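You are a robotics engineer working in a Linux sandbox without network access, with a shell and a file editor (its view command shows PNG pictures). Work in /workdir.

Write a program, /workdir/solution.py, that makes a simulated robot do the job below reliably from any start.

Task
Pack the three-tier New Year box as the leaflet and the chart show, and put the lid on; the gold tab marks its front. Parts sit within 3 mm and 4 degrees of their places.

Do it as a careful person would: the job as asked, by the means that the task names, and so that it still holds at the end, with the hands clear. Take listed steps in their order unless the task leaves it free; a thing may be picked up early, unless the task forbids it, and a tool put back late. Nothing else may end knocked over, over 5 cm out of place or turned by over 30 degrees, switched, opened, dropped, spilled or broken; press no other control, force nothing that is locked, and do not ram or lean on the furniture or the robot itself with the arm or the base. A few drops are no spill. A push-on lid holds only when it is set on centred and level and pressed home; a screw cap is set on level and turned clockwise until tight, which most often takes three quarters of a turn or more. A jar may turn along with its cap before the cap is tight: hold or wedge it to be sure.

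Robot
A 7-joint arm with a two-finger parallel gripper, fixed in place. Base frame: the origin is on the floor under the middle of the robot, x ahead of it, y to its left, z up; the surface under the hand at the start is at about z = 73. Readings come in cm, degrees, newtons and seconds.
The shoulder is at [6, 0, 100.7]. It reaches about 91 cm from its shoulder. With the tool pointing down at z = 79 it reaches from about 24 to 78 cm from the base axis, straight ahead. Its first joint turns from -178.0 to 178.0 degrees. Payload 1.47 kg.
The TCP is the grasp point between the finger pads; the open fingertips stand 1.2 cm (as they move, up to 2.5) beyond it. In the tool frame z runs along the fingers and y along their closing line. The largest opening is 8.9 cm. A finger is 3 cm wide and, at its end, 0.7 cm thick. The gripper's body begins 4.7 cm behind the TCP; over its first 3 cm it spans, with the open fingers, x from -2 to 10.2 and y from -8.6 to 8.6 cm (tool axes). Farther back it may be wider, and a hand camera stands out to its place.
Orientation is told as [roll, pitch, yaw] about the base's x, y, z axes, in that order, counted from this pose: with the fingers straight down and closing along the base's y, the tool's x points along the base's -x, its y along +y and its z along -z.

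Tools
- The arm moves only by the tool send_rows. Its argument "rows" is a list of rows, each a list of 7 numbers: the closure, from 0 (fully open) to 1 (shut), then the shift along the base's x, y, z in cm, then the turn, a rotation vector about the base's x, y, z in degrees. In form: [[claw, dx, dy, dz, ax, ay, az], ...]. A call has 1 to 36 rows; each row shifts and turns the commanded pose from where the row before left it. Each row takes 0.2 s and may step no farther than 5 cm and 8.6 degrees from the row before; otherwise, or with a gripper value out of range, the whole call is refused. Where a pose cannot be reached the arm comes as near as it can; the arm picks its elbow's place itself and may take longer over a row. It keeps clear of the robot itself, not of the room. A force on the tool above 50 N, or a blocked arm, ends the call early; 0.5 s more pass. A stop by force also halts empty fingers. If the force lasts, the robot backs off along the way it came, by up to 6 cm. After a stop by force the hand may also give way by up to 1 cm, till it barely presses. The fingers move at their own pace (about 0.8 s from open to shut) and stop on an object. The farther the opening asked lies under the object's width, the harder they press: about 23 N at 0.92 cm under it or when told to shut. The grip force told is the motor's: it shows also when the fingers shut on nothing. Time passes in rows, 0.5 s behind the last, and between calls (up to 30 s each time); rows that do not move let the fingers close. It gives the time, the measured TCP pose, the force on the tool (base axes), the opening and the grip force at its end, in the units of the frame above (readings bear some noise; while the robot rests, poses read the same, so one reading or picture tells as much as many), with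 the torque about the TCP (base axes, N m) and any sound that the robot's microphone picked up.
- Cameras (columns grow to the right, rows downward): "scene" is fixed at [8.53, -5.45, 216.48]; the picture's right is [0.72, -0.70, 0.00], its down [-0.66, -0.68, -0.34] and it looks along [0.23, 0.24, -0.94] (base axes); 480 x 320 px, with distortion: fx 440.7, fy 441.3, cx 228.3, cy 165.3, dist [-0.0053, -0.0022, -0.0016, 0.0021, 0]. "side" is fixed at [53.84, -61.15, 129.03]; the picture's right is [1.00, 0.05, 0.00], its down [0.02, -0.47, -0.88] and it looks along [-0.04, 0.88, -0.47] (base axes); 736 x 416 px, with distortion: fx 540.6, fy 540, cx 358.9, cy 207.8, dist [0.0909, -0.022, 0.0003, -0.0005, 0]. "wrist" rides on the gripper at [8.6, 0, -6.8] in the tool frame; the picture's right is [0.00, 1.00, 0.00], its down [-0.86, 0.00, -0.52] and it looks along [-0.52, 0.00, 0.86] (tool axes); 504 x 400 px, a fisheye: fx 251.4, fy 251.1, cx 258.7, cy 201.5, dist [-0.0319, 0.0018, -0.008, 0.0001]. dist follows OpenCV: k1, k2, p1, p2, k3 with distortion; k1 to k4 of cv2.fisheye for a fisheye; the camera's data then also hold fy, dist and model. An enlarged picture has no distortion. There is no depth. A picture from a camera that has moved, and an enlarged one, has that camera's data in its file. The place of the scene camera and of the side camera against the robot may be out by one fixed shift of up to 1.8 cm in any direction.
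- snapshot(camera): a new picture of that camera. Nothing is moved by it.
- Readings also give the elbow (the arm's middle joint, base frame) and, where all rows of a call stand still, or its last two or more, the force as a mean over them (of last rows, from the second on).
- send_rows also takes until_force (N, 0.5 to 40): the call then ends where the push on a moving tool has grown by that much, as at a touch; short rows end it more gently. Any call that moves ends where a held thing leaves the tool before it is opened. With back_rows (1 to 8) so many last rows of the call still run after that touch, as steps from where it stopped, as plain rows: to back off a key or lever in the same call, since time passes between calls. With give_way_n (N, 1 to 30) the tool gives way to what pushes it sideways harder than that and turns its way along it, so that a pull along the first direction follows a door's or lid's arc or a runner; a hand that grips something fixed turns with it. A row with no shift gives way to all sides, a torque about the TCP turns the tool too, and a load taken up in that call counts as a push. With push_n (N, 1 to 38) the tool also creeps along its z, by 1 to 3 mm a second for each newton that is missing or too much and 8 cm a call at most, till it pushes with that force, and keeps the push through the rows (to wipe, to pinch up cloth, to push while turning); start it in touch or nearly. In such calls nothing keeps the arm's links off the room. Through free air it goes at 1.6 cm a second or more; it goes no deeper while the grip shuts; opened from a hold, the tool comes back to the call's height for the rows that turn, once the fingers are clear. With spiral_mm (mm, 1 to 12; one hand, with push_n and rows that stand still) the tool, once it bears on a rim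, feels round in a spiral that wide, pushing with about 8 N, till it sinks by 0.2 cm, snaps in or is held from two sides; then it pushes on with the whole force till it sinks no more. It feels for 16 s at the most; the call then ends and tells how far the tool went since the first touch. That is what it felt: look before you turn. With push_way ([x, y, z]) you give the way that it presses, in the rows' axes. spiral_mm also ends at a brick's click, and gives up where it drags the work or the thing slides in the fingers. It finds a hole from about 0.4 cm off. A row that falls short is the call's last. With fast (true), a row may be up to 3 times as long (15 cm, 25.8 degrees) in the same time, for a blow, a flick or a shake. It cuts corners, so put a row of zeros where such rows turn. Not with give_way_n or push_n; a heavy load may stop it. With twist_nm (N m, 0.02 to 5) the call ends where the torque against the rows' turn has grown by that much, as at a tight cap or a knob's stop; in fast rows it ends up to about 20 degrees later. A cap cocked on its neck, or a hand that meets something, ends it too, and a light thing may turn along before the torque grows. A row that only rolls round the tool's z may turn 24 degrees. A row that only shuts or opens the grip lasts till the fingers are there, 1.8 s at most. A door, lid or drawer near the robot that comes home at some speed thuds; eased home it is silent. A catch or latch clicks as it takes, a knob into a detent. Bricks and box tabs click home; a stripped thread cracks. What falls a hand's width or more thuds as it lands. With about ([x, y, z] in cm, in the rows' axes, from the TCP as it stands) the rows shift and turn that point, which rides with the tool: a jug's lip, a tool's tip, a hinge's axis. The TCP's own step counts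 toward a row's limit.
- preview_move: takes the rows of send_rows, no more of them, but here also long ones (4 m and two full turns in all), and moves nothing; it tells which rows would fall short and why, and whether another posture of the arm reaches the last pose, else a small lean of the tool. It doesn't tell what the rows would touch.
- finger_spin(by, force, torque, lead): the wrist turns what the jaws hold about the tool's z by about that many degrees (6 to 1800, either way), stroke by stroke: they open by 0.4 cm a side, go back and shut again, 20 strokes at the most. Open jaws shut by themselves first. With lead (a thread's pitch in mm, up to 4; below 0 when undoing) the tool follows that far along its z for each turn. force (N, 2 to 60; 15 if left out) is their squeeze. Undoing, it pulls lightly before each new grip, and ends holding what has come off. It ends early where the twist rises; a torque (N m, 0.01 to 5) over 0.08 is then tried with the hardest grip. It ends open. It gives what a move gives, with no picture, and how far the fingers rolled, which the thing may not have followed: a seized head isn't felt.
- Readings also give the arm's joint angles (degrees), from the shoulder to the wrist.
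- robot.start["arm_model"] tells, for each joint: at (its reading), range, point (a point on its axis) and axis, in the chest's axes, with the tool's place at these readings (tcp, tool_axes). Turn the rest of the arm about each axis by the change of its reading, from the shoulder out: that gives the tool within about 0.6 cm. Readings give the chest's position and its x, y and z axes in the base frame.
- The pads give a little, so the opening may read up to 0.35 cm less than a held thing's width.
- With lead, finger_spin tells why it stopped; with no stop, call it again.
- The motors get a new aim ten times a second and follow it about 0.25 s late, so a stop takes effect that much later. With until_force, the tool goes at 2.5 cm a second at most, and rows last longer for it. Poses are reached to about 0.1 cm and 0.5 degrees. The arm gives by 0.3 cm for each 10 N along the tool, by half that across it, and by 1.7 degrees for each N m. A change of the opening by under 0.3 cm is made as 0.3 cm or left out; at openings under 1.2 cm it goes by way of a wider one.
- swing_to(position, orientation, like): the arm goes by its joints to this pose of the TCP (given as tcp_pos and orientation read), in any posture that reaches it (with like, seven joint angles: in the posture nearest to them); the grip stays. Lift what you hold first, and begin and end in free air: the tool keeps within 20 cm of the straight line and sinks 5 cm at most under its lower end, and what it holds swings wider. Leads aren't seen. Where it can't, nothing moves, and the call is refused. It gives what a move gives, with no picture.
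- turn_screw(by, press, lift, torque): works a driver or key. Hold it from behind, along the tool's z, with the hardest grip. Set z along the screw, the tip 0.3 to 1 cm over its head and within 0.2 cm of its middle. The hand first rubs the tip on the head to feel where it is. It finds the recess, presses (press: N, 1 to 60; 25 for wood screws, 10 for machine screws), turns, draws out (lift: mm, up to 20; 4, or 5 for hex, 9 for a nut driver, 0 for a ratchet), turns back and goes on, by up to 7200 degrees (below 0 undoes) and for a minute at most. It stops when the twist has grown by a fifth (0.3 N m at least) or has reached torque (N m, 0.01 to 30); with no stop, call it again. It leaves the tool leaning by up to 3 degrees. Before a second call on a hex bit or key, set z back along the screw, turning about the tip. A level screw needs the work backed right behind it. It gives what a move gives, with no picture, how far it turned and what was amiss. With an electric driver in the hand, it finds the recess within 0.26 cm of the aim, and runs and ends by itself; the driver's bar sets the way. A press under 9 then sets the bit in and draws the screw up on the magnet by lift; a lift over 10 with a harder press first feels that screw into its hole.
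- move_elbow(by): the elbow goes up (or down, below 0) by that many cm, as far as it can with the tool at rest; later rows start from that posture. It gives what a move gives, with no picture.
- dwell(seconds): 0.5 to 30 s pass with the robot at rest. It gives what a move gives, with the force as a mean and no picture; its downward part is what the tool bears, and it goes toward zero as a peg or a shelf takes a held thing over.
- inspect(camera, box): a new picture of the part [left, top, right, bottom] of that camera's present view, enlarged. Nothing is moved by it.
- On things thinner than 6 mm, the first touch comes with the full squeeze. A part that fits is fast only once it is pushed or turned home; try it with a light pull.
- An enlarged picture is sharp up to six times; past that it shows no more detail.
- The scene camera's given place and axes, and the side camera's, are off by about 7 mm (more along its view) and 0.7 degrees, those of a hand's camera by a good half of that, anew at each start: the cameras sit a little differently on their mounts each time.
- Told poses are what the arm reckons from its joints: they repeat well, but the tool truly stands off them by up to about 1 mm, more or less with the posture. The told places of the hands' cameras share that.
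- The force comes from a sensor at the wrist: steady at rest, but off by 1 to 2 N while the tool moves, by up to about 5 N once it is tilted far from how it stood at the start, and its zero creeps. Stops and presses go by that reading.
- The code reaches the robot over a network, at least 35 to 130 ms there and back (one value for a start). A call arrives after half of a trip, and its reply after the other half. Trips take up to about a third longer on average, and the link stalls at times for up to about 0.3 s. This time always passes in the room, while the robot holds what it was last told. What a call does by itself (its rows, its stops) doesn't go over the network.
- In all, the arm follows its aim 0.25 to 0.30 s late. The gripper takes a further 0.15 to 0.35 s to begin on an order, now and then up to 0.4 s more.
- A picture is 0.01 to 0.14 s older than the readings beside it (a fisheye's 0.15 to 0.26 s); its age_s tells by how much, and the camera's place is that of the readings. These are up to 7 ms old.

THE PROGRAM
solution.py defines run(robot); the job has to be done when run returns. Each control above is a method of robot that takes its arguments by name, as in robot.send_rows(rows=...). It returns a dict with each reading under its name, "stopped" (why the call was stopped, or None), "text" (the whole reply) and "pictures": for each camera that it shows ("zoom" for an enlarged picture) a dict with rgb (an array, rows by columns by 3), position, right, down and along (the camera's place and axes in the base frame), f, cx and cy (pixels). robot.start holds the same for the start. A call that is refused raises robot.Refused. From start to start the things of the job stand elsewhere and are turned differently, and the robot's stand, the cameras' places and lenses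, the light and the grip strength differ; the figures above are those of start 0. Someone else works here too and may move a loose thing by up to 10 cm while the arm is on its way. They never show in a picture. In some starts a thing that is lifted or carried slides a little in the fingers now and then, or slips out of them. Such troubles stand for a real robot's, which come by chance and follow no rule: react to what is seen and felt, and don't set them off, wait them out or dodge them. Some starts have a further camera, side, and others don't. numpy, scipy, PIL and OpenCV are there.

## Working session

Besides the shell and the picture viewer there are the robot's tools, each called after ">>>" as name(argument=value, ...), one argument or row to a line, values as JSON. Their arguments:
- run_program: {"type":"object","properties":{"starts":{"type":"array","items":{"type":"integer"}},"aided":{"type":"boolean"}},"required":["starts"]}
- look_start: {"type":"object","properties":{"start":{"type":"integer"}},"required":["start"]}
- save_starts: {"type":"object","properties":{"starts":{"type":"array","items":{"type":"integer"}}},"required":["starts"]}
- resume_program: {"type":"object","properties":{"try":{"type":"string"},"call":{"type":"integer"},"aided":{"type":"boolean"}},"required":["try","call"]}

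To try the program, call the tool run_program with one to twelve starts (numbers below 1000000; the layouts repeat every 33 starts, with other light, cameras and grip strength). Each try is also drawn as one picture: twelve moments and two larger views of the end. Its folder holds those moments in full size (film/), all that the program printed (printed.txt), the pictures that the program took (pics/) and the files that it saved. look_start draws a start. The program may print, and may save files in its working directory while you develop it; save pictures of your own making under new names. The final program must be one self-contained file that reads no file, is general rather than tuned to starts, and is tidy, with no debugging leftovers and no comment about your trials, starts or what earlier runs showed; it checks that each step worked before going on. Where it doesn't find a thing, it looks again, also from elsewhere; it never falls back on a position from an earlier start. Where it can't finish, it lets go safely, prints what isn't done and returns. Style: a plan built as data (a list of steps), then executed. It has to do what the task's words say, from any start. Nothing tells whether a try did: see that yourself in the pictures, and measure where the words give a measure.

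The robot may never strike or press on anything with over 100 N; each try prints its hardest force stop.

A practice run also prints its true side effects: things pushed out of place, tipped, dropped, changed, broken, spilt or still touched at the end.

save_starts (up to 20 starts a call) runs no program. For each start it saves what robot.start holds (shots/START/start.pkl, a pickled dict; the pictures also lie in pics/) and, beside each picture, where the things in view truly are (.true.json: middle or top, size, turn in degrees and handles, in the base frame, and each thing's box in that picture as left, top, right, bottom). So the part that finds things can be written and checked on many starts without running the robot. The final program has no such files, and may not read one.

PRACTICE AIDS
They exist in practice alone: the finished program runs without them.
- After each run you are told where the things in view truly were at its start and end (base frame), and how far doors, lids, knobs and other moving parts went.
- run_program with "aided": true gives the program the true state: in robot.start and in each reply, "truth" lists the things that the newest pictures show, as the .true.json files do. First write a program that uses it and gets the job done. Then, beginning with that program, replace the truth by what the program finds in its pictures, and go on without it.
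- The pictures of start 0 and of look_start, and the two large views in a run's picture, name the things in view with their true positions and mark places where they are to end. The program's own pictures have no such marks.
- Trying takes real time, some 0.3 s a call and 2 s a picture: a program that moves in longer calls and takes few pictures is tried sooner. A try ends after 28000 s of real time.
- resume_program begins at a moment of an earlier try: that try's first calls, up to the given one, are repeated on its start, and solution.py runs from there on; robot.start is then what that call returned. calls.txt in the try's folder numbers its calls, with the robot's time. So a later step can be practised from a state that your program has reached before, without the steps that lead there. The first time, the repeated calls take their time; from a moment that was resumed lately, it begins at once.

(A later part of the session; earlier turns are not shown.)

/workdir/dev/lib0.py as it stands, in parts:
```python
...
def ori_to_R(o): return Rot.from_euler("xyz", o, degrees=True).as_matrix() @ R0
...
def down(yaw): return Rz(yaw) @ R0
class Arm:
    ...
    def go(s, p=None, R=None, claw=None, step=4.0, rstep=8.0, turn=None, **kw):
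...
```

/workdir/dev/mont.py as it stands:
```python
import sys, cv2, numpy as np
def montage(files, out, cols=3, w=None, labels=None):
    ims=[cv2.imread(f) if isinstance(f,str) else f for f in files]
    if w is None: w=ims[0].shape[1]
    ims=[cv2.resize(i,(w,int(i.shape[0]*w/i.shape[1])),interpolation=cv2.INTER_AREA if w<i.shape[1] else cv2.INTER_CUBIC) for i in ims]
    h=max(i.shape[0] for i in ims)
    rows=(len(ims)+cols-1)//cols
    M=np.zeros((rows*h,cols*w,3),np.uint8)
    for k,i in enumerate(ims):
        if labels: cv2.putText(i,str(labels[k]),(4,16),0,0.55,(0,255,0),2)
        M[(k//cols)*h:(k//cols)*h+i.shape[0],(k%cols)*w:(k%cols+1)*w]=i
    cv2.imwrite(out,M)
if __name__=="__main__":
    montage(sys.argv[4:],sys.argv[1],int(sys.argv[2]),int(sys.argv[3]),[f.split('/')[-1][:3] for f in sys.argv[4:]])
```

```bash
cd /workdir; cat >> dev/lib0.py <<'EOF'
def heading_R(h): return down(h - 180)
def wrap(a): return (a + 180) % 360 - 180
def azim(p): return math.degrees(math.atan2(p[1], p[0] - 6))
def project(c, P):
    P = np.atleast_2d(P) - c["position"]
    x, y, z = P @ c["right"], P @ c["down"], P @ c["along"]
    if c.get("model") == "fisheye":
        r = np.hypot(x, y); th = np.arctan2(r, z); k = c["dist"]
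        d = th * (1 + k[0]*th**2 + k[1]*th**4 + k[2]*th**6 + k[3]*th**8) / np.maximum(r, 1e-9)
        return np.c_[c["cx"] + c["f"]*x*d, c["cy"] + c["fy"]*y*d]
    return np.c_[c["cx"] + c["f"]*x/z, c["cy"] + c.get("fy", c["f"])*y/z]
def cam_now(a, c0, a0):
    p0, Ra = a0
    T = a.R @ Ra.T
    c = dict(c0); c["position"] = a.p + T @ (c0["position"] - p0)
    for k in ("right", "down", "along"): c[k] = T @ c0[k]
    return c
def zoom_on(a, P, half, cam="wrist"):
    st = a.r.start
    c = cam_now(a, st["pictures"]["wrist"], (np.array(st["tcp_pos"]), ori_to_R(st["orientation"]))) if cam == "wrist" else st["pictures"][cam]
    u, v = project(c, np.array(P, float))[0]
    H, W = c["rgb"].shape[:2]
    hw = half; hh = half * H / W
    box = [max(0,int(u - hw)), max(0,int(v - hh)), min(W,int(u + hw)), min(H,int(v + hh))]
    r = a.r.inspect(camera=cam, box=box); print("zoom", cam, P, box, r["text"])
    return r["pictures"]["zoom"]
def goh(a, p, h, **kw):
    cur = a.last["joint angles"][6]
    hc = math.degrees(math.atan2(a.R[1, 0], a.R[0, 0]))
    j_now = cur + wrap(azim(a.p) - hc - cur)
    j_new = wrap(azim(p) - h)
    turn = (azim(p) - j_new) - (azim(a.p) - j_now)
    if abs(turn) > 90:
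        a.go((a.p + np.array(p)) / 2, turn=turn*0.6)
    return a.go(p, heading_R(h), **kw)
EOF
cat dev/lib0.py > solution.py; cat >> solution.py <<'EOF'
def ray(c,u,v):
    d = c["along"]+c["right"]*(u-c["cx"])/c["f"]+c["down"]*(v-c["cy"])/c["fy"]; return d/np.linalg.norm(d)
def tri(c1,p1,c2,p2):
    d1,d2=ray(c1,*p1),ray(c2,*p2)
    t=np.linalg.lstsq(np.c_[d1,-d2],c2["position"]-c1["position"],rcond=None)[0]
    return (c1["position"]+t[0]*d1+c2["position"]+t[1]*d2)/2
def run(robot):
    a = Arm(robot); S=robot.start["pictures"]
    TL=tri(S["scene"],(105,1),S["side"],(361,35)); TR=tri(S["scene"],(233,7),S["side"],(481,62)); BR=tri(S["scene"],(230,88),S["side"],(428,187)); BL=tri(S["scene"],(117,82),S["side"],(320,135))
    print(TL,TR,BR,BL)
    zoom_on(a, a.p+[0,0,2], 62, "side")
    goh(a,[38,56,104],-135+15)
    robot.snapshot(camera="wrist")
    for j in range(3):
        for i in range(4):
            s=(i+.5)/4; t=0.1+0.88*(j+.5)/3
            zoom_on(a,(TL*(1-s)+TR*s)*(1-t)+(BL*(1-s)+BR*s)*t,42)
    goh(a,[45,0,100],90)
    zoom_on(a, a.p+[0,0,2], 62, "side")
    a.go([53,-25,105])
    goh(a,[53,-25,108],0)
    zoom_on(a, a.p+[0,0,3], 130, "side")
    a.go(claw=0.5);zoom_on(a, a.p+[0,0,3], 130, "side")
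    goh(a,[53,-25,108],95)
    a.go(claw=0.0); a.go();a.go();zoom_on(a, a.p+[0,0,3], 130, "side")
    a.go(claw=0.45); a.go();a.go();zoom_on(a, a.p+[0,0,3], 130, "side")
    a.go(claw=0.85); a.go();a.go();zoom_on(a, a.p+[0,0,3], 130, "side")
    robot.snapshot(camera="wrist")
EOF
```

```text
(no output)
```

>>> run_program(
  starts=[0],
  aided=true,
)

```text
start 0: the program ran to its end; ended at 30 s after 39 calls; force stops 0; side effects: none; picture: runs/006_start0/film.png
truly, at the start (base frame, cm): footed bottom tier middle [45.3, 32.3, 76.5], turned 129.0 degrees; lacquer tier middle [24.7, 42.2, 75.9], turned -49.0 degrees; lacquer tier middle [41.5, 57.5, 75.9], turned -44.0 degrees; lacquer lid middle [28.1, 74.2, 74.6], turned -29.0 degrees; long divider middle [17.4, 59.7, 75.6], turned -49.0 degrees; long divider middle [15.2, 57.7, 75.6], turned -49.0 degrees; long divider middle [12.9, 55.7, 75.6], turned -49.0 degrees; long divider middle [10.7, 53.7, 75.6], turned -49.0 degrees; long divider middle [8.4, 51.7, 75.6], turned -49.0 degrees; short divider middle [6.0, 49.9, 75.6], turned -49.0 degrees; taro cup middle [82.1, 7.2, 75.8], turned -40.0 degrees; carrot cup middle [74.9, 15.1, 75.8], turned -50.0 degrees; lotus root cup middle [40.8, 11.1, 74.8], turned 72.0 degrees; kelp roll cup middle [79.7, 0.5, 75.4], turned 147.0 degrees; black bean cup middle [33.3, 22.6, 74.8], turned -164.0 degrees; chestnut cup middle [71.0, 33.3, 74.8], turned 170.0 degrees
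truly, at the end (base frame, cm): footed bottom tier middle [45.3, 32.3, 76.5], turned 129.0 degrees; lacquer tier middle [24.7, 42.2, 75.9], turned -49.0 degrees; lacquer tier middle [41.5, 57.5, 75.9], turned -44.0 degrees; lacquer lid middle [28.1, 74.2, 74.6], turned -29.0 degrees; long divider middle [17.4, 59.7, 75.6], turned -49.0 degrees; long divider middle [15.2, 57.7, 75.6], turned -49.0 degrees; long divider middle [12.9, 55.7, 75.6], turned -49.0 degrees; long divider middle [10.7, 53.7, 75.6], turned -49.0 degrees; long divider middle [8.4, 51.7, 75.6], turned -49.0 degrees; short divider middle [6.0, 49.9, 75.6], turned -49.0 degrees; taro cup middle [82.1, 7.2, 75.8], turned -40.0 degrees; carrot cup middle [74.9, 15.1, 75.8], turned -50.0 degrees; lotus root cup middle [40.8, 11.1, 74.8], turned 72.0 degrees; kelp roll cup middle [79.7, 0.5, 75.4], turned 147.0 degrees; black bean cup middle [33.3, 22.6, 74.8], turned -164.0 degrees; chestnut cup middle [71.0, 33.3, 74.8], turned 170.0 degrees
.1, 0.0, 0.0] M [0.01, -0.03, 0.0] gap 4.4 0.0 q [3.4, 13.4, -37.0, 84.6, 8.2, 84.6, -33.3] None t 17.0 real 0.8 []
zoom side [ 53.03 -25.08 111.02] [239, 117, 499, 264] 2.83 times; it has an f, cx and cy of its own
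go [ 53.02 -25.04 108.01] -> [53.03, -25.1, 107.94] [-0.1, 0.1, -122.7] F [-0.2, 0.0, 0.0] M [0.01, -0.03, 0.0] gap 4.4 0.1 q [-2.3, 12.7, -30.2, 84.5, 6.5, 84.5, -89.8] None t 19.2 real 1.3 []
go [ 53 -25 108] -> [52.93, -24.92, 108.01] [0.0, -0.2, -84.9] F [-0.4, 0.0, -0.3] M [0.0, -0.05, 0.0] gap 4.4 0.0 q [-5.4, 11.8, -26.0, 85.1, 5.0, 84.2, -126.5] None t 20.8 real 1.1 []
go None -> [53.02, -24.97, 108.05] [0.0, -0.2, -85.2] F [-0.1, 0.0, 0.0] M [0.0, -0.02, 0.0] gap 8.84 0.1 q [-1.4, 12.4, -30.8, 84.8, 6.2, 84.4, -127.0] None t 22.3 real 0.9 []
go None -> [53.02, -24.97, 108.05] [0.0, -0.2, -85.2] F [-0.1, 0.0, 0.0] M [0.0, -0.02, 0.0] gap 8.84 0.1 q [-1.4, 12.4, -30.8, 84.8, 6.2, 84.4, -127.0] None t 23.1 real 0.4 []
go None -> [53.02, -24.97, 108.05] [0.0, -0.2, -85.2] F [-0.2, 0.1, 0.0] M [-0.01, -0.03, 0.0] gap 8.84 0.1 q [-1.4, 12.4, -30.8, 84.8, 6.2, 84.4, -127.0] None t 23.9 real 0.4 []
zoom side [ 53.02 -24.97 111.05] [239, 116, 499, 263] 2.83 times; it has an f, cx and cy of its own
go None -> [53.02, -24.97, 108.05] [0.0, -0.2, -85.2] F [-0.2, 0.0, 0.0] M [0.0, -0.03, 0.0] gap 4.84 0.1 q [-1.4, 12.4, -30.8, 84.8, 6.2, 84.4, -127.0] None t 25.3 real 0.7 []
go None -> [53.02, -24.97, 108.05] [0.0, -0.2, -85.2] F [-0.1, 0.0, 0.0] M [0.01, -0.01, 0.0] gap 4.84 0.0 q [-1.4, 12.4, -30.8, 84.8, 6.2, 84.4, -127.0] None t 26.0 real 0.7 []
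go None -> [53.02, -24.97, 108.05] [0.0, -0.2, -85.2] F [-0.1, 0.0, 0.0] M [0.01, -0.01, 0.0] gap 4.84 0.1 q [-1.4, 12.4, -30.8, 84.8, 6.2, 84.4, -127.0] None t 26.8 real 0.5 []
zoom side [ 53.02 -24.97 111.05] [239, 116, 499, 263] 2.83 times; it has an f, cx and cy of its own
go None -> [53.02, -24.97, 108.05] [0.0, -0.2, -85.2] F [-0.2, 0.1, 0.0] M [-0.01, -0.03, 0.0] gap 1.36 0.2 q [-1.4, 12.4, -30.8, 84.8, 6.2, 84.4, -127.0] None t 28.0 real 0.7 []
go None -> [53.02, -24.97, 108.05] [0.0, -0.2, -85.2] F [-0.2, 0.1, -0.1] M [-0.01, -0.03, 0.0] gap 1.36 0.0 q [-1.4, 12.4, -30.8, 84.8, 6.2, 84.4, -127.0] None t 28.8 real 0.4 []
go None -> [53.02, -24.97, 108.05] [0.0, -0.2, -85.2] F [-0.1, 0.1, 0.0] M [-0.01, -0.03, 0.0] gap 1.36 0.2 q [-1.4, 12.4, -30.8, 84.8, 6.2, 84.4, -127.0] None t 29.6 real 0.4 []
zoom side [ 53.02 -24.97 111.05] [239, 116, 499, 263] 2.83 times; it has an f, cx and cy of its own
```

```bash
cd /workdir; cut -c1-250 runs/006_start0/printed.txt | head -24; ls runs/006_start0/pics/*.png | xargs -n1 basename | tr '\n' ' '; F=($(ls runs/006_start0/pics/*zoom.png)); python3 dev/mont.py view/a.png 4 480 ${F[@]:1:12};  python3 dev/mont.py view/b.png 2 736 ${F[@]:14:5}
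```

```text
[ 47.70742063  91.98684355 100.4374223 ] [ 75.69428658  61.61045269 100.47683416] [64.97762222 51.93162094 73.94591248] [36.68143815 82.05712454 74.89116369]
zoom side [ 29.08  30.48 100.04] [180, 68, 304, 138] 5.95 times; it has an f, cx and cy of its own
go [ 38  56 104] -> [38.11, 55.98, 103.93] [0.2, 0.1, 60.0] F [-0.2, 0.1, 0.3] M [-0.01, -0.01, 0.0] gap 8.88 0.0 q [51.4, 41.6, 18.6, 46.9, -12.0, 93.1, -175.1] None t 2.6 real 1.3 []
zoom wrist [48.49557384 85.74819969 94.11057788] [252, 323, 336, 390] 4.15 times; it has an f, cx and cy of its own
zoom wrist [55.51136494 78.16957336 94.05970995] [190, 317, 274, 383] 4.53 times; it has an f, cx and cy of its own
zoom wrist [62.52715605 70.59094702 94.00884203] [124, 302, 208, 369] 3.72 times; it has an f, cx and cy of its own
zoom wrist [69.54294715 63.01232069 93.95797411] [62, 281, 146, 348] 2.54 times; it has an f, cx and cy of its own
zoom wrist [45.27262731 82.84468131 86.58090437] [259, 274, 343, 341] 5.03 times; it has an f, cx and cy of its own
zoom wrist [52.31110174 75.28445338 86.45782782] [199, 264, 283, 331] 5.30 times; it has an f, cx and cy of its own
zoom wrist [59.34957618 67.72422545 86.33475127] [135, 249, 219, 316] 4.63 times; it has an f, cx and cy of its own
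zoom wrist [66.38805061 60.16399751 86.21167473] [76, 230, 160, 297] 3.51 times; it has an f, cx and cy of its own
zoom wrist [42.04968078 79.94116294 79.05123087] [264, 227, 348, 293] 5.38 times; it has an f, cx and cy of its own
zoom wrist [49.11083854 72.3993334  78.85594569] [208, 214, 292, 281] 5.70 times; it has an f, cx and cy of its own
zoom wrist [56.1719963  64.85750387 78.66066052] [149, 199, 233, 266] 5.27 times; it has an f, cx and cy of its own
zoom wrist [63.23315407 57.31567433 78.46537534] [93, 183, 177, 249] 4.30 times; it has an f, cx and cy of its own
go [ 41.56  27.99 101.96] -> [41.55, 28.02, 102.1] [-0.1, 0.0, -30.2] F [-0.2, 0.0, 0.2] M [0.0, -0.03, 0.0] gap 8.88 0.1 q [31.7, -4.8, 6.3, 113.3, 0.5, 71.6, -112.0] None t 6.3 real 1.7 []
go [ 45   0 100] -> [44.95, 0.07, 99.96] [0.1, 0.2, -89.8] F [-0.2, 0.1, 0.2] M [-0.01, -0.03, 0.0] gap 8.88 0.0 q [13.8, -17.1, -12.5, 128.6, -3.7, 68.0, -87.0] None t 9.2 real 1.8 []
zoom side [4.4950e+01 7.0000e-02 1.0196e+02] [247, 129, 371, 199] 5.95 times; it has an f, cx and cy of its own
go [ 53 -25 105] -> [53.05, -25.0, 105.0] [0.1, 0.4, -89.7] F [-0.1, -0.2, 0.0] M [0.02, -0.04, 0.0] gap 8.88 0.0 q [-1.6, 12.2, -30.2, 89.9, 6.6, 79.7, -122.8] None t 11.3 real 0.9 []
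go [ 53.02 -25.   106.5 ] -> [53.0, -25.01, 106.52] [0.2, 0.2, -143.8] F [-0.1, -0.2, -0.2] M [0.04, -0.02, -0.01] gap 8.88 0.0 q [1.6, 12.3, -34.1, 88.0, 7.0, 81.5, -69.1] None t 14.0 real 1.3 []
go [ 53 -25 108] -> [53.06, -25.03, 108.01] [-0.1, 0.2, 179.7] F [0.2, -0.1, 0.2] M [0.01, 0.02, 0.0] gap 8.88 0.1 q [3.5, 13.4, -37.1, 84.7, 8.2, 84.5, -33.3] None t 15.6 real 1.2 []
zoom side [ 53.06 -25.03 111.01] [240, 117, 500, 264] 2.83 times; it has an f, cx and cy of its own
go None -> [53.03, -25.08, 108.02] [-0.1, 0.2, 179.7] F [-0.1, 0.0, 0.0] M [0.01, -0.03, 0.0] gap 4.4 0.0 q [3.4, 13.4, -37.0, 84.6, 8.2, 84.6, -33.3] None t 17.0 real 0.8 []
zoom side [ 53.03 -25.08 111.02] [239, 117, 499, 264] 2.83 times; it has an f, cx and cy of its own
000_scene.png 000_side.png 000_wrist.png 001_zoom.png 003_wrist.png 004_zoom.png 005_zoom.png 006_zoom.png 007_zoom.png 008_zoom.png 009_zoom.png 010_zoom.png 011_zoom.png 012_zoom.png 013_zoom.png 014_zoom.png 015_zoom.png 019_zoom.png 024_zoom.png 026_zoom.png 033_zoom.png 038_zoom.png 042_zoom.png 043_wrist.png 
```

View /workdir/view/a.png

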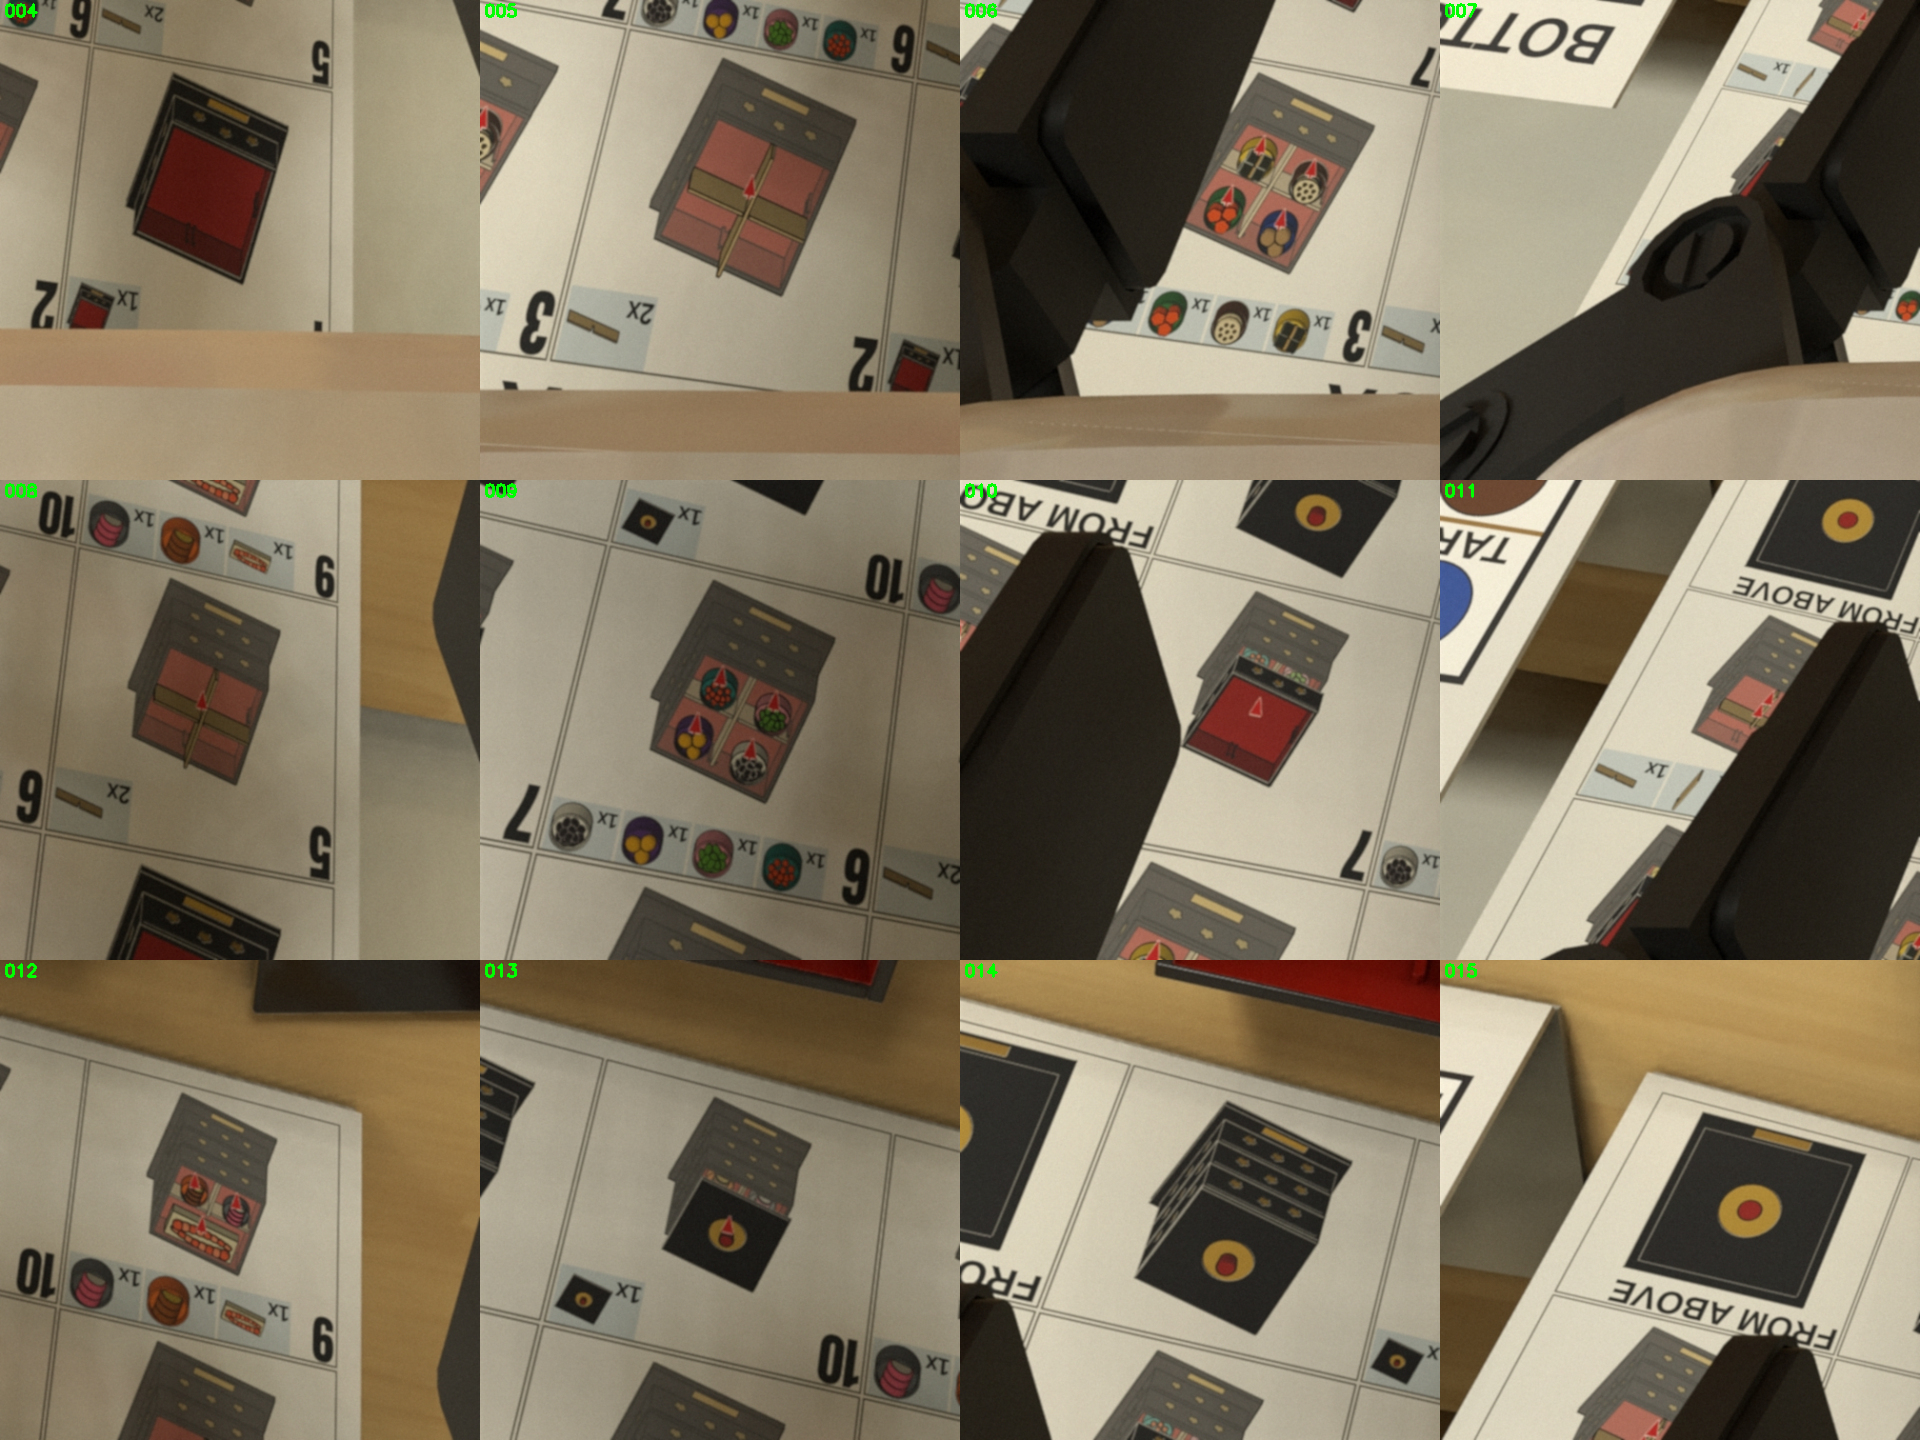

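View /workdir/view/b.png

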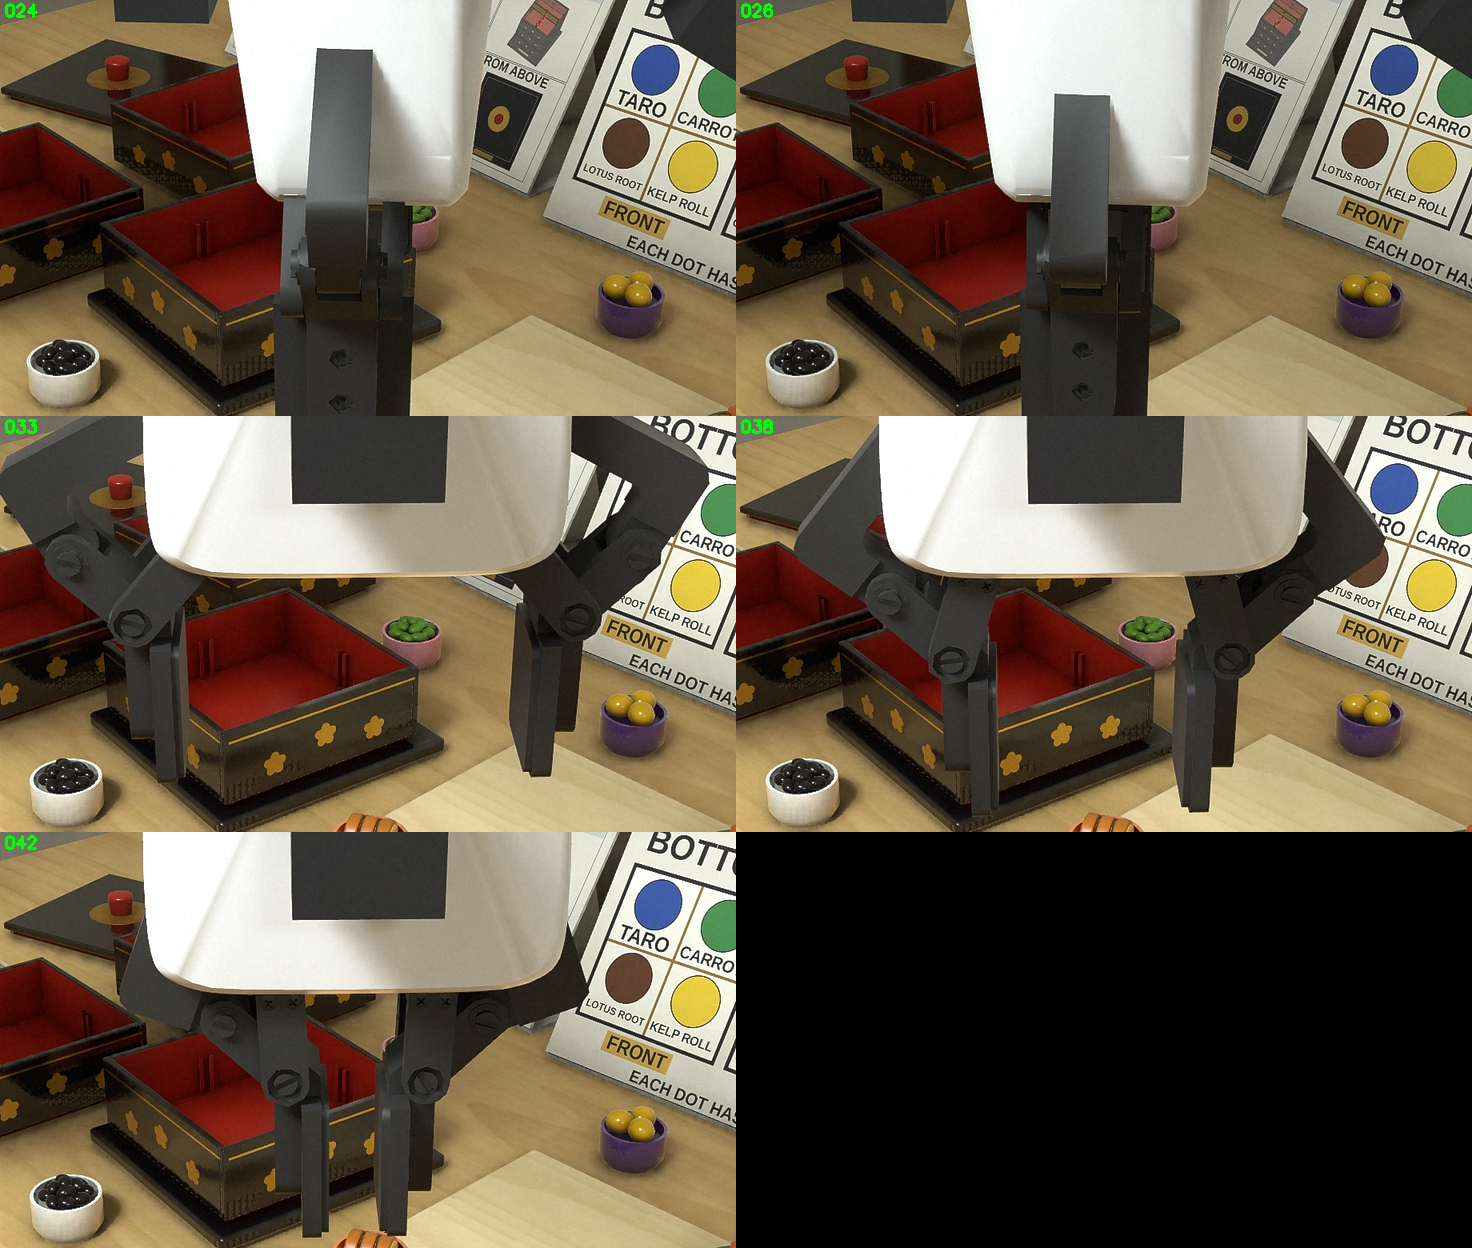

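```bash
cd /workdir; cat dev/lib0.py > solution.py; cat >> solution.py <<'EOF'
LOG=[]
def shot(a, tag, P=None, half=None, cam="wrist"):
    c = zoom_on(a, P, half, cam) if P is not None else a.r.snapshot(camera=cam)["pictures"][cam]
    LOG.append(dict(tag=tag, cam=c, tcp=a.p.copy(), R=a.R.copy(), gap=a.last["finger_gap"], q=a.last["joint angles"]))
    pickle.dump(LOG, open("log.pkl", "wb"))
def view(a, P, h, back, up):
    d = np.array([math.cos(math.radians(h)), math.sin(math.radians(h)), 0])
    goh(a, np.array(P) + d * (back - 8.6) + [0, 0, up - 6.8], h); a.go()
def run(robot):
    a = Arm(robot); S=robot.start["pictures"]["side"]
    B=[45.05,32.0,80]
    for h in (129,84,39,-6,-51,-96):
        view(a,B,h,8,25); shot(a,"B",np.array(B)-[0,0,1],105)
    view(a,B,39,0,22); shot(a,"Btop",np.array(B),110)
    view(a,B,39,14,35); shot(a,"B",np.array(B),70)
    u=np.array([math.cos(math.radians(39)),math.sin(math.radians(39)),0]); v=np.array([-u[1],u[0],0])
    P=np.array(B)-u*7.1-[0,0,3]
    view(a,P,39,9,16); shot(a,"rib",P,42)
    view(a,P,39,0.3,16); shot(a,"ribtop",P,42)
    K=[11.8,54.7,77.4]
    for h in (41,131,221):
        view(a,K,h,9,25); shot(a,"rack",np.array(K)-[0,0,1],115)
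    K=[17.4,59.7,76.4]; view(a,K,41,9,15); shot(a,"notch",K,42)
    K=[6.0,49.9,76.4]; view(a,K,221,12,15); shot(a,"short",K,70)
    L=[28.1,74.2,74.4]
    view(a,L,151,12,22); shot(a,"lid",L,110)
    C=[40.8,11.1,75]
    for h in (20,-70):
        view(a,C,h,9,18); shot(a,"cup",C,45)
    C=[65,-3,75]
    for h in (0,-90):
        view(a,C,h,9,22); shot(a,"prawn",C,100)
    goh(a,[52,-22,108],90)
    P=S["position"]+S["along"]*42
    a.go(P,np.c_[S["along"],np.cross(S["down"],S["along"]),S["down"]]); a.go()
    for claw in (0,0.45,0.85):
        a.go(claw=claw); a.go(); shot(a,"finger",a.p-a.R[:,2]*2,120,"side"); shot(a,"fingerw")
    a.go(a.p+S["right"]*4); a.go(); shot(a,"finger",a.p-a.R[:,2]*2,120,"side")
    a.go(P,np.c_[S["right"],np.cross(S["down"],S["right"]),S["down"]]); a.go(claw=0.45); a.go()
    shot(a,"fingerx",a.p-a.R[:,2]*2,120,"side"); shot(a,"handx",a.p-a.R[:,2]*8,330,"side")
EOF
```

```text
(no output)
```

>>> run_program(
  starts=[0],
  aided=true,
)

```text
start 0: the program ran to its end; ended at 96 s after 91 calls; force stops 0; side effects: none; picture: runs/007_start0/film.png
truly, at the start (base frame, cm): footed bottom tier middle [45.3, 32.3, 76.5], turned 129.0 degrees; lacquer tier middle [24.7, 42.2, 75.9], turned -49.0 degrees; lacquer tier middle [41.5, 57.5, 75.9], turned -44.0 degrees; lacquer lid middle [28.1, 74.2, 74.6], turned -29.0 degrees; long divider middle [17.4, 59.7, 75.6], turned -49.0 degrees; long divider middle [15.2, 57.7, 75.6], turned -49.0 degrees; long divider middle [12.9, 55.7, 75.6], turned -49.0 degrees; long divider middle [10.7, 53.7, 75.6], turned -49.0 degrees; long divider middle [8.4, 51.7, 75.6], turned -49.0 degrees; short divider middle [6.0, 49.9, 75.6], turned -49.0 degrees; taro cup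 middle [82.1, 7.2, 75.8], turned -40.0 degrees; carrot cup middle [74.9, 15.1, 75.8], turned -50.0 degrees; lotus root cup middle [40.8, 11.1, 74.8], turned 72.0 degrees; kelp roll cup middle [79.7, 0.5, 75.4], turned 147.0 degrees; black bean cup middle [33.3, 22.6, 74.8], turned -164.0 degrees; chestnut cup middle [71.0, 33.3, 74.8], turned 170.0 degrees
truly, at the end (base frame, cm): footed bottom tier middle [45.3, 32.3, 76.5], turned 129.0 degrees; lacquer tier middle [24.7, 42.2, 75.9], turned -49.0 degrees; lacquer tier middle [41.5, 57.5, 75.9], turned -44.0 degrees; lacquer lid middle [28.1, 74.2, 74.6], turned -29.0 degrees; long divider middle [17.4, 59.7, 75.6], turned -49.0 degrees; long divider middle [15.2, 57.7, 75.6], turned -49.0 degrees; long divider middle [12.9, 55.7, 75.6], turned -49.0 degrees; long divider middle [10.7, 53.7, 75.6], turned -49.0 degrees; long divider middle [8.4, 51.7, 75.6], turned -49.0 degrees; short divider middle [6.0, 49.9, 75.6], turned -49.0 degrees; taro cup middle [82.1, 7.2, 75.8], turned -40.0 degrees; carrot cup middle [74.9, 15.1, 75.8], turned -50.0 degrees; lotus root cup middle [40.8, 11.1, 74.8], turned 72.0 degrees; kelp roll cup middle [79.7, 0.5, 75.4], turned 147.0 degrees; black bean cup middle [33.3, 22.6, 74.8], turned -164.0 degrees; chestnut cup middle [71.0, 33.3, 74.8], turned 170.0 degrees
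08, -0.02, 0.0] gap 8.88 0.1 q [-4.1, -0.9, -12.7, 103.4, -28.5, 69.9, -101.1] None t 84.8 real 0.4 []
zoom side [ 52.13877525 -23.325798   110.8926069 ] [238, 114, 478, 249] 3.08 times; it has an f, cx and cy of its own
go None -> [52.19, -24.26, 109.13] [-0.4, -28.5, -87.3] F [-0.3, 0.2, -0.6] M [-0.07, -0.03, 0.02] gap 4.88 0.1 q [-4.0, -0.7, -12.6, 103.3, -28.9, 70.2, -101.0] None t 86.3 real 0.8 []
go None -> [52.19, -24.26, 109.13] [-0.4, -28.5, -87.3] F [-0.3, 0.2, -0.7] M [-0.07, -0.03, 0.02] gap 4.88 0.0 q [-4.0, -0.7, -12.6, 103.3, -28.9, 70.2, -101.0] None t 87.0 real 0.9 []
zoom side [ 52.1589936  -23.3061074  110.88759139] [239, 113, 479, 249] 3.06 times; it has an f, cx and cy of its own
go None -> [52.19, -24.26, 109.13] [-0.4, -28.5, -87.3] F [-0.2, 0.2, -0.7] M [-0.08, -0.02, 0.01] gap 1.28 0.1 q [-4.0, -0.7, -12.6, 103.3, -28.9, 70.2, -101.0] None t 88.6 real 0.8 []
go None -> [52.19, -24.26, 109.13] [-0.4, -28.5, -87.3] F [-0.2, 0.1, -0.7] M [-0.06, -0.02, 0.01] gap 1.28 0.0 q [-4.0, -0.7, -12.6, 103.3, -28.9, 70.2, -101.0] None t 89.3 real 0.5 []
zoom side [ 52.1589936  -23.3061074  110.88759139] [239, 113, 479, 249] 3.06 times; it has an f, cx and cy of its own
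go [ 56.19 -24.08 109.13] -> [56.29, -24.09, 109.13] [-0.5, -28.5, -87.3] F [-0.3, 0.4, -0.7] M [-0.1, -0.03, 0.02] gap 1.28 0.1 q [-3.8, 7.3, -12.2, 93.9, -27.0, 71.8, -101.4] None t 90.4 real 0.6 []
go None -> [56.24, -24.11, 109.09] [-0.4, -28.5, -87.3] F [-0.1, 0.2, -0.8] M [-0.09, -0.02, 0.01] gap 1.28 0.1 q [-3.9, 7.1, -12.2, 94.2, -27.0, 71.7, -101.4] None t 91.2 real 0.5 []
zoom side [ 56.2089936  -23.1561074  110.84759139] [291, 114, 531, 250] 3.06 times; it has an f, cx and cy of its own
go [ 52.17 -24.22 109.09] -> [52.08, -24.21, 109.09] [28.4, 0.1, -177.5] F [0.1, 0.3, -0.8] M [-0.09, 0.02, -0.01] gap 1.28 0.0 q [-2.8, -1.3, -13.9, 104.0, -28.9, 69.7, -10.8] None t 94.2 real 1.7 []
go None -> [52.11, -24.22, 109.12] [28.3, 0.1, -177.5] F [0.0, 0.3, -0.7] M [-0.08, -0.01, 0.0] gap 4.88 0.1 q [-2.8, -1.2, -13.9, 103.8, -28.8, 69.8, -10.9] None t 95.6 real 0.9 []
go None -> [52.11, -24.22, 109.12] [28.4, 0.1, -177.5] F [0.0, 0.3, -0.7] M [-0.08, 0.0, 0.0] gap 4.88 0.2 q [-2.8, -1.2, -13.9, 103.8, -28.8, 69.8, -10.9] None t 96.4 real 0.4 []
zoom side [ 52.0654395  -23.2697909  110.87929447] [238, 113, 478, 249] 3.06 times; it has an f, cx and cy of its own
zoom side [ 51.93175799 -20.41916358 116.15717786] [28, 0, 688, 291] 1.15 times; it has an f, cx and cy of its own
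```

```bash
cd /workdir; python3 - <<'EOF'
import pickle,sys,numpy as np,cv2
sys.path.insert(0,'dev')
from mont import *
L=pickle.load(open('runs/007_start0/log.pkl','rb'))
W=[l for l in L if not l['tag'].startswith(('finger','hand'))]
montage([l['cam']['rgb'][:,:,::-1].copy() for l in W],'view/a.png',5,400,[f"{i} {l['tag']}" for i,l in enumerate(W)])
S=[l for l in L if l['tag'] in('finger','fingerx','handx')]
montage([l['cam']['rgb'][:,:,::-1].copy() for l in S],'view/b.png',2,736)
for l in W: 
    c=l['cam']; print(l['tag'],np.round(l['R'].T@(c['position']-l['tcp']),2),np.round(l['R'].T@c['along'],4),np.round(l['R'].T@c['right'],4),c['f'],c['rgb'].shape)
EOF
grep '^go' runs/007_start0/printed.txt | head -12 | cut -c1-110
```

```text
B [ 8.58 -0.11 -6.75] [-5.17e-01  8.00e-04  8.56e-01] [0.0015 1.     0.    ] 486.8 (504, 504, 3)
B [ 8.53 -0.03 -6.71] [-0.5174  0.0011  0.8558] [ 8.e-04  1.e+00 -8.e-04] 486.8 (504, 504, 3)
B [ 8.56  0.04 -6.72] [-5.166e-01  4.000e-04  8.563e-01] [ 6.000e-04  9.999e-01 -1.000e-04] 485.5 (504, 504, 3)
B [ 8.64  0.08 -6.71] [-5.175e-01  2.000e-04  8.557e-01] [7.e-04 1.e+00 2.e-04] 485.5 (504, 504, 3)
B [ 8.73  0.12 -6.74] [-5.164e-01 -4.000e-04  8.563e-01] [5.e-04 1.e+00 7.e-04] 485.5 (504, 504, 3)
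B [ 8.75  0.03 -6.71] [-5.179e-01  7.000e-04  8.555e-01] [1.7e-03 1.0e+00 1.0e-04] 486.8 (504, 504, 3)
Btop [ 8.56  0.04 -6.69] [-0.5168  0.0012  0.8561] [ 1.3e-03  1.0e+00 -4.0e-04] 380.5 (504, 504, 3)
B [ 8.55  0.04 -6.72] [-0.5165  0.001   0.8563] [ 1.400e-03  9.999e-01 -3.000e-04] 828.7 (504, 504, 3)
rib [ 8.57  0.04 -6.73] [-5.161e-01  4.000e-04  8.565e-01] [1.6e-03 1.0e+00 6.0e-04] 1479.6 (504, 504, 3)
ribtop [ 8.56  0.06 -6.71] [-0.5162  0.0017  0.8565] [ 0.0016  1.     -0.001 ] 1249.2 (504, 504, 3)
rack [ 8.54  0.05 -6.72] [-5.158e-01 -5.000e-04  8.567e-01] [2.0000e-04 1.0001e+00 6.0000e-04] 436.5 (504, 504, 3)
rack [ 8.64 -0.08 -6.74] [-5.179e-01  8.000e-04  8.555e-01] [-0.e+00  1.e+00 -9.e-04] 436.3 (504, 504, 3)
rack [ 8.76 -0.05 -6.74] [-5.175e-01  3.000e-04  8.557e-01] [1.2e-03 1.0e+00 4.0e-04] 436.3 (504, 504, 3)
notch [ 8.53  0.05 -6.74] [-5.168e-01  5.000e-04  8.561e-01] [ 8.0000e-04  1.0001e+00 -2.0000e-04] 1482.0 (504, 504, 3)
short [ 8.76 -0.04 -6.71] [-5.184e-01  8.000e-04  8.551e-01] [ 0.0013  1.     -0.    ] 836.2 (504, 504, 3)
lid [ 8.67 -0.12 -6.72] [-0.5177  0.001   0.8556] [ 5.000e-04  9.999e-01 -9.000e-04] 450.7 (504, 504, 3)
cup [ 8.6   0.08 -6.71] [-5.158e-01 -2.000e-04  8.567e-01] [1.0000e-03 1.0001e+00 8.0000e-04] 1366.7 (504, 504, 3)
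cup [ 8.74  0.09 -6.71] [-5.179e-01  7.000e-04  8.554e-01] [ 0.0015  1.     -0.    ] 1366.7 (504, 504, 3)
prawn [ 8.65  0.12 -6.72] [-5.164e-01 -3.000e-04  8.563e-01] [0.0011 1.     0.001 ] 541.7 (504, 504, 3)
prawn [ 8.73  0.05 -6.68] [-5.178e-01  6.000e-04  8.555e-01] [ 9.e-04  1.e+00 -0.e+00] 542.7 (504, 504, 3)
go [45.43 31.53 98.2 ] -> [45.48, 31.52, 98.12] [-0.1, 0.2, -51.0] F [0.0, 0.1, -0.1] M [-0.02, 0.0, 0.01] gap
go None -> [45.44, 31.54, 98.14] [0.0, 0.2, -50.9] F [-0.1, 0.0, 0.0] M [0.0, -0.02, 0.0] gap 8.88 0.2 q [43.0
go [44.99 31.4  98.2 ] -> [44.97, 31.45, 98.23] [0.1, -0.1, -96.1] F [-0.1, 0.0, -0.1] M [0.0, -0.02, 0.01] ga
go None -> [44.97, 31.46, 98.24] [0.1, 0.0, -95.9] F [0.0, 0.1, 0.1] M [0.0, 0.0, 0.0] gap 8.88 0.0 q [44.1, 5
go [44.58 31.62 98.2 ] -> [44.63, 31.6, 98.24] [-0.2, 0.0, -141.3] F [-0.1, -0.1, 0.1] M [0.02, -0.01, 0.0] ga
go None -> [44.64, 31.59, 98.23] [-0.2, 0.0, -141.1] F [-0.1, -0.1, 0.0] M [0.02, -0.01, 0.01] gap 8.88 0.0 q 
go [44.45 32.06 98.2 ] -> [44.46, 32.06, 98.15] [-0.1, -0.1, 173.7] F [0.0, -0.1, 0.0] M [0.02, -0.01, 0.0] ga
go None -> [44.44, 32.05, 98.13] [-0.1, -0.1, 173.9] F [-0.2, -0.2, 0.1] M [0.04, -0.03, 0.0] gap 8.88 0.0 q [
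go [44.67 32.47 98.2 ] -> [44.66, 32.51, 98.15] [0.1, -0.1, 129.0] F [-0.3, -0.3, 0.1] M [0.02, -0.03, 0.0] ga
go None -> [44.66, 32.52, 98.15] [0.1, -0.1, 129.1] F [0.0, 0.0, 0.1] M [0.01, 0.0, -0.01] gap 8.88 0.0 q [47.
go [45.11 32.6  98.2 ] -> [45.1, 32.52, 98.27] [0.1, 0.1, 83.9] F [-0.2, -0.1, -0.1] M [0.02, -0.03, 0.0] gap 
go None -> [45.12, 32.52, 98.27] [0.1, 0.1, 84.0] F [-0.2, -0.1, -0.1] M [0.01, -0.03, 0.0] gap 8.88 0.0 q [48
```

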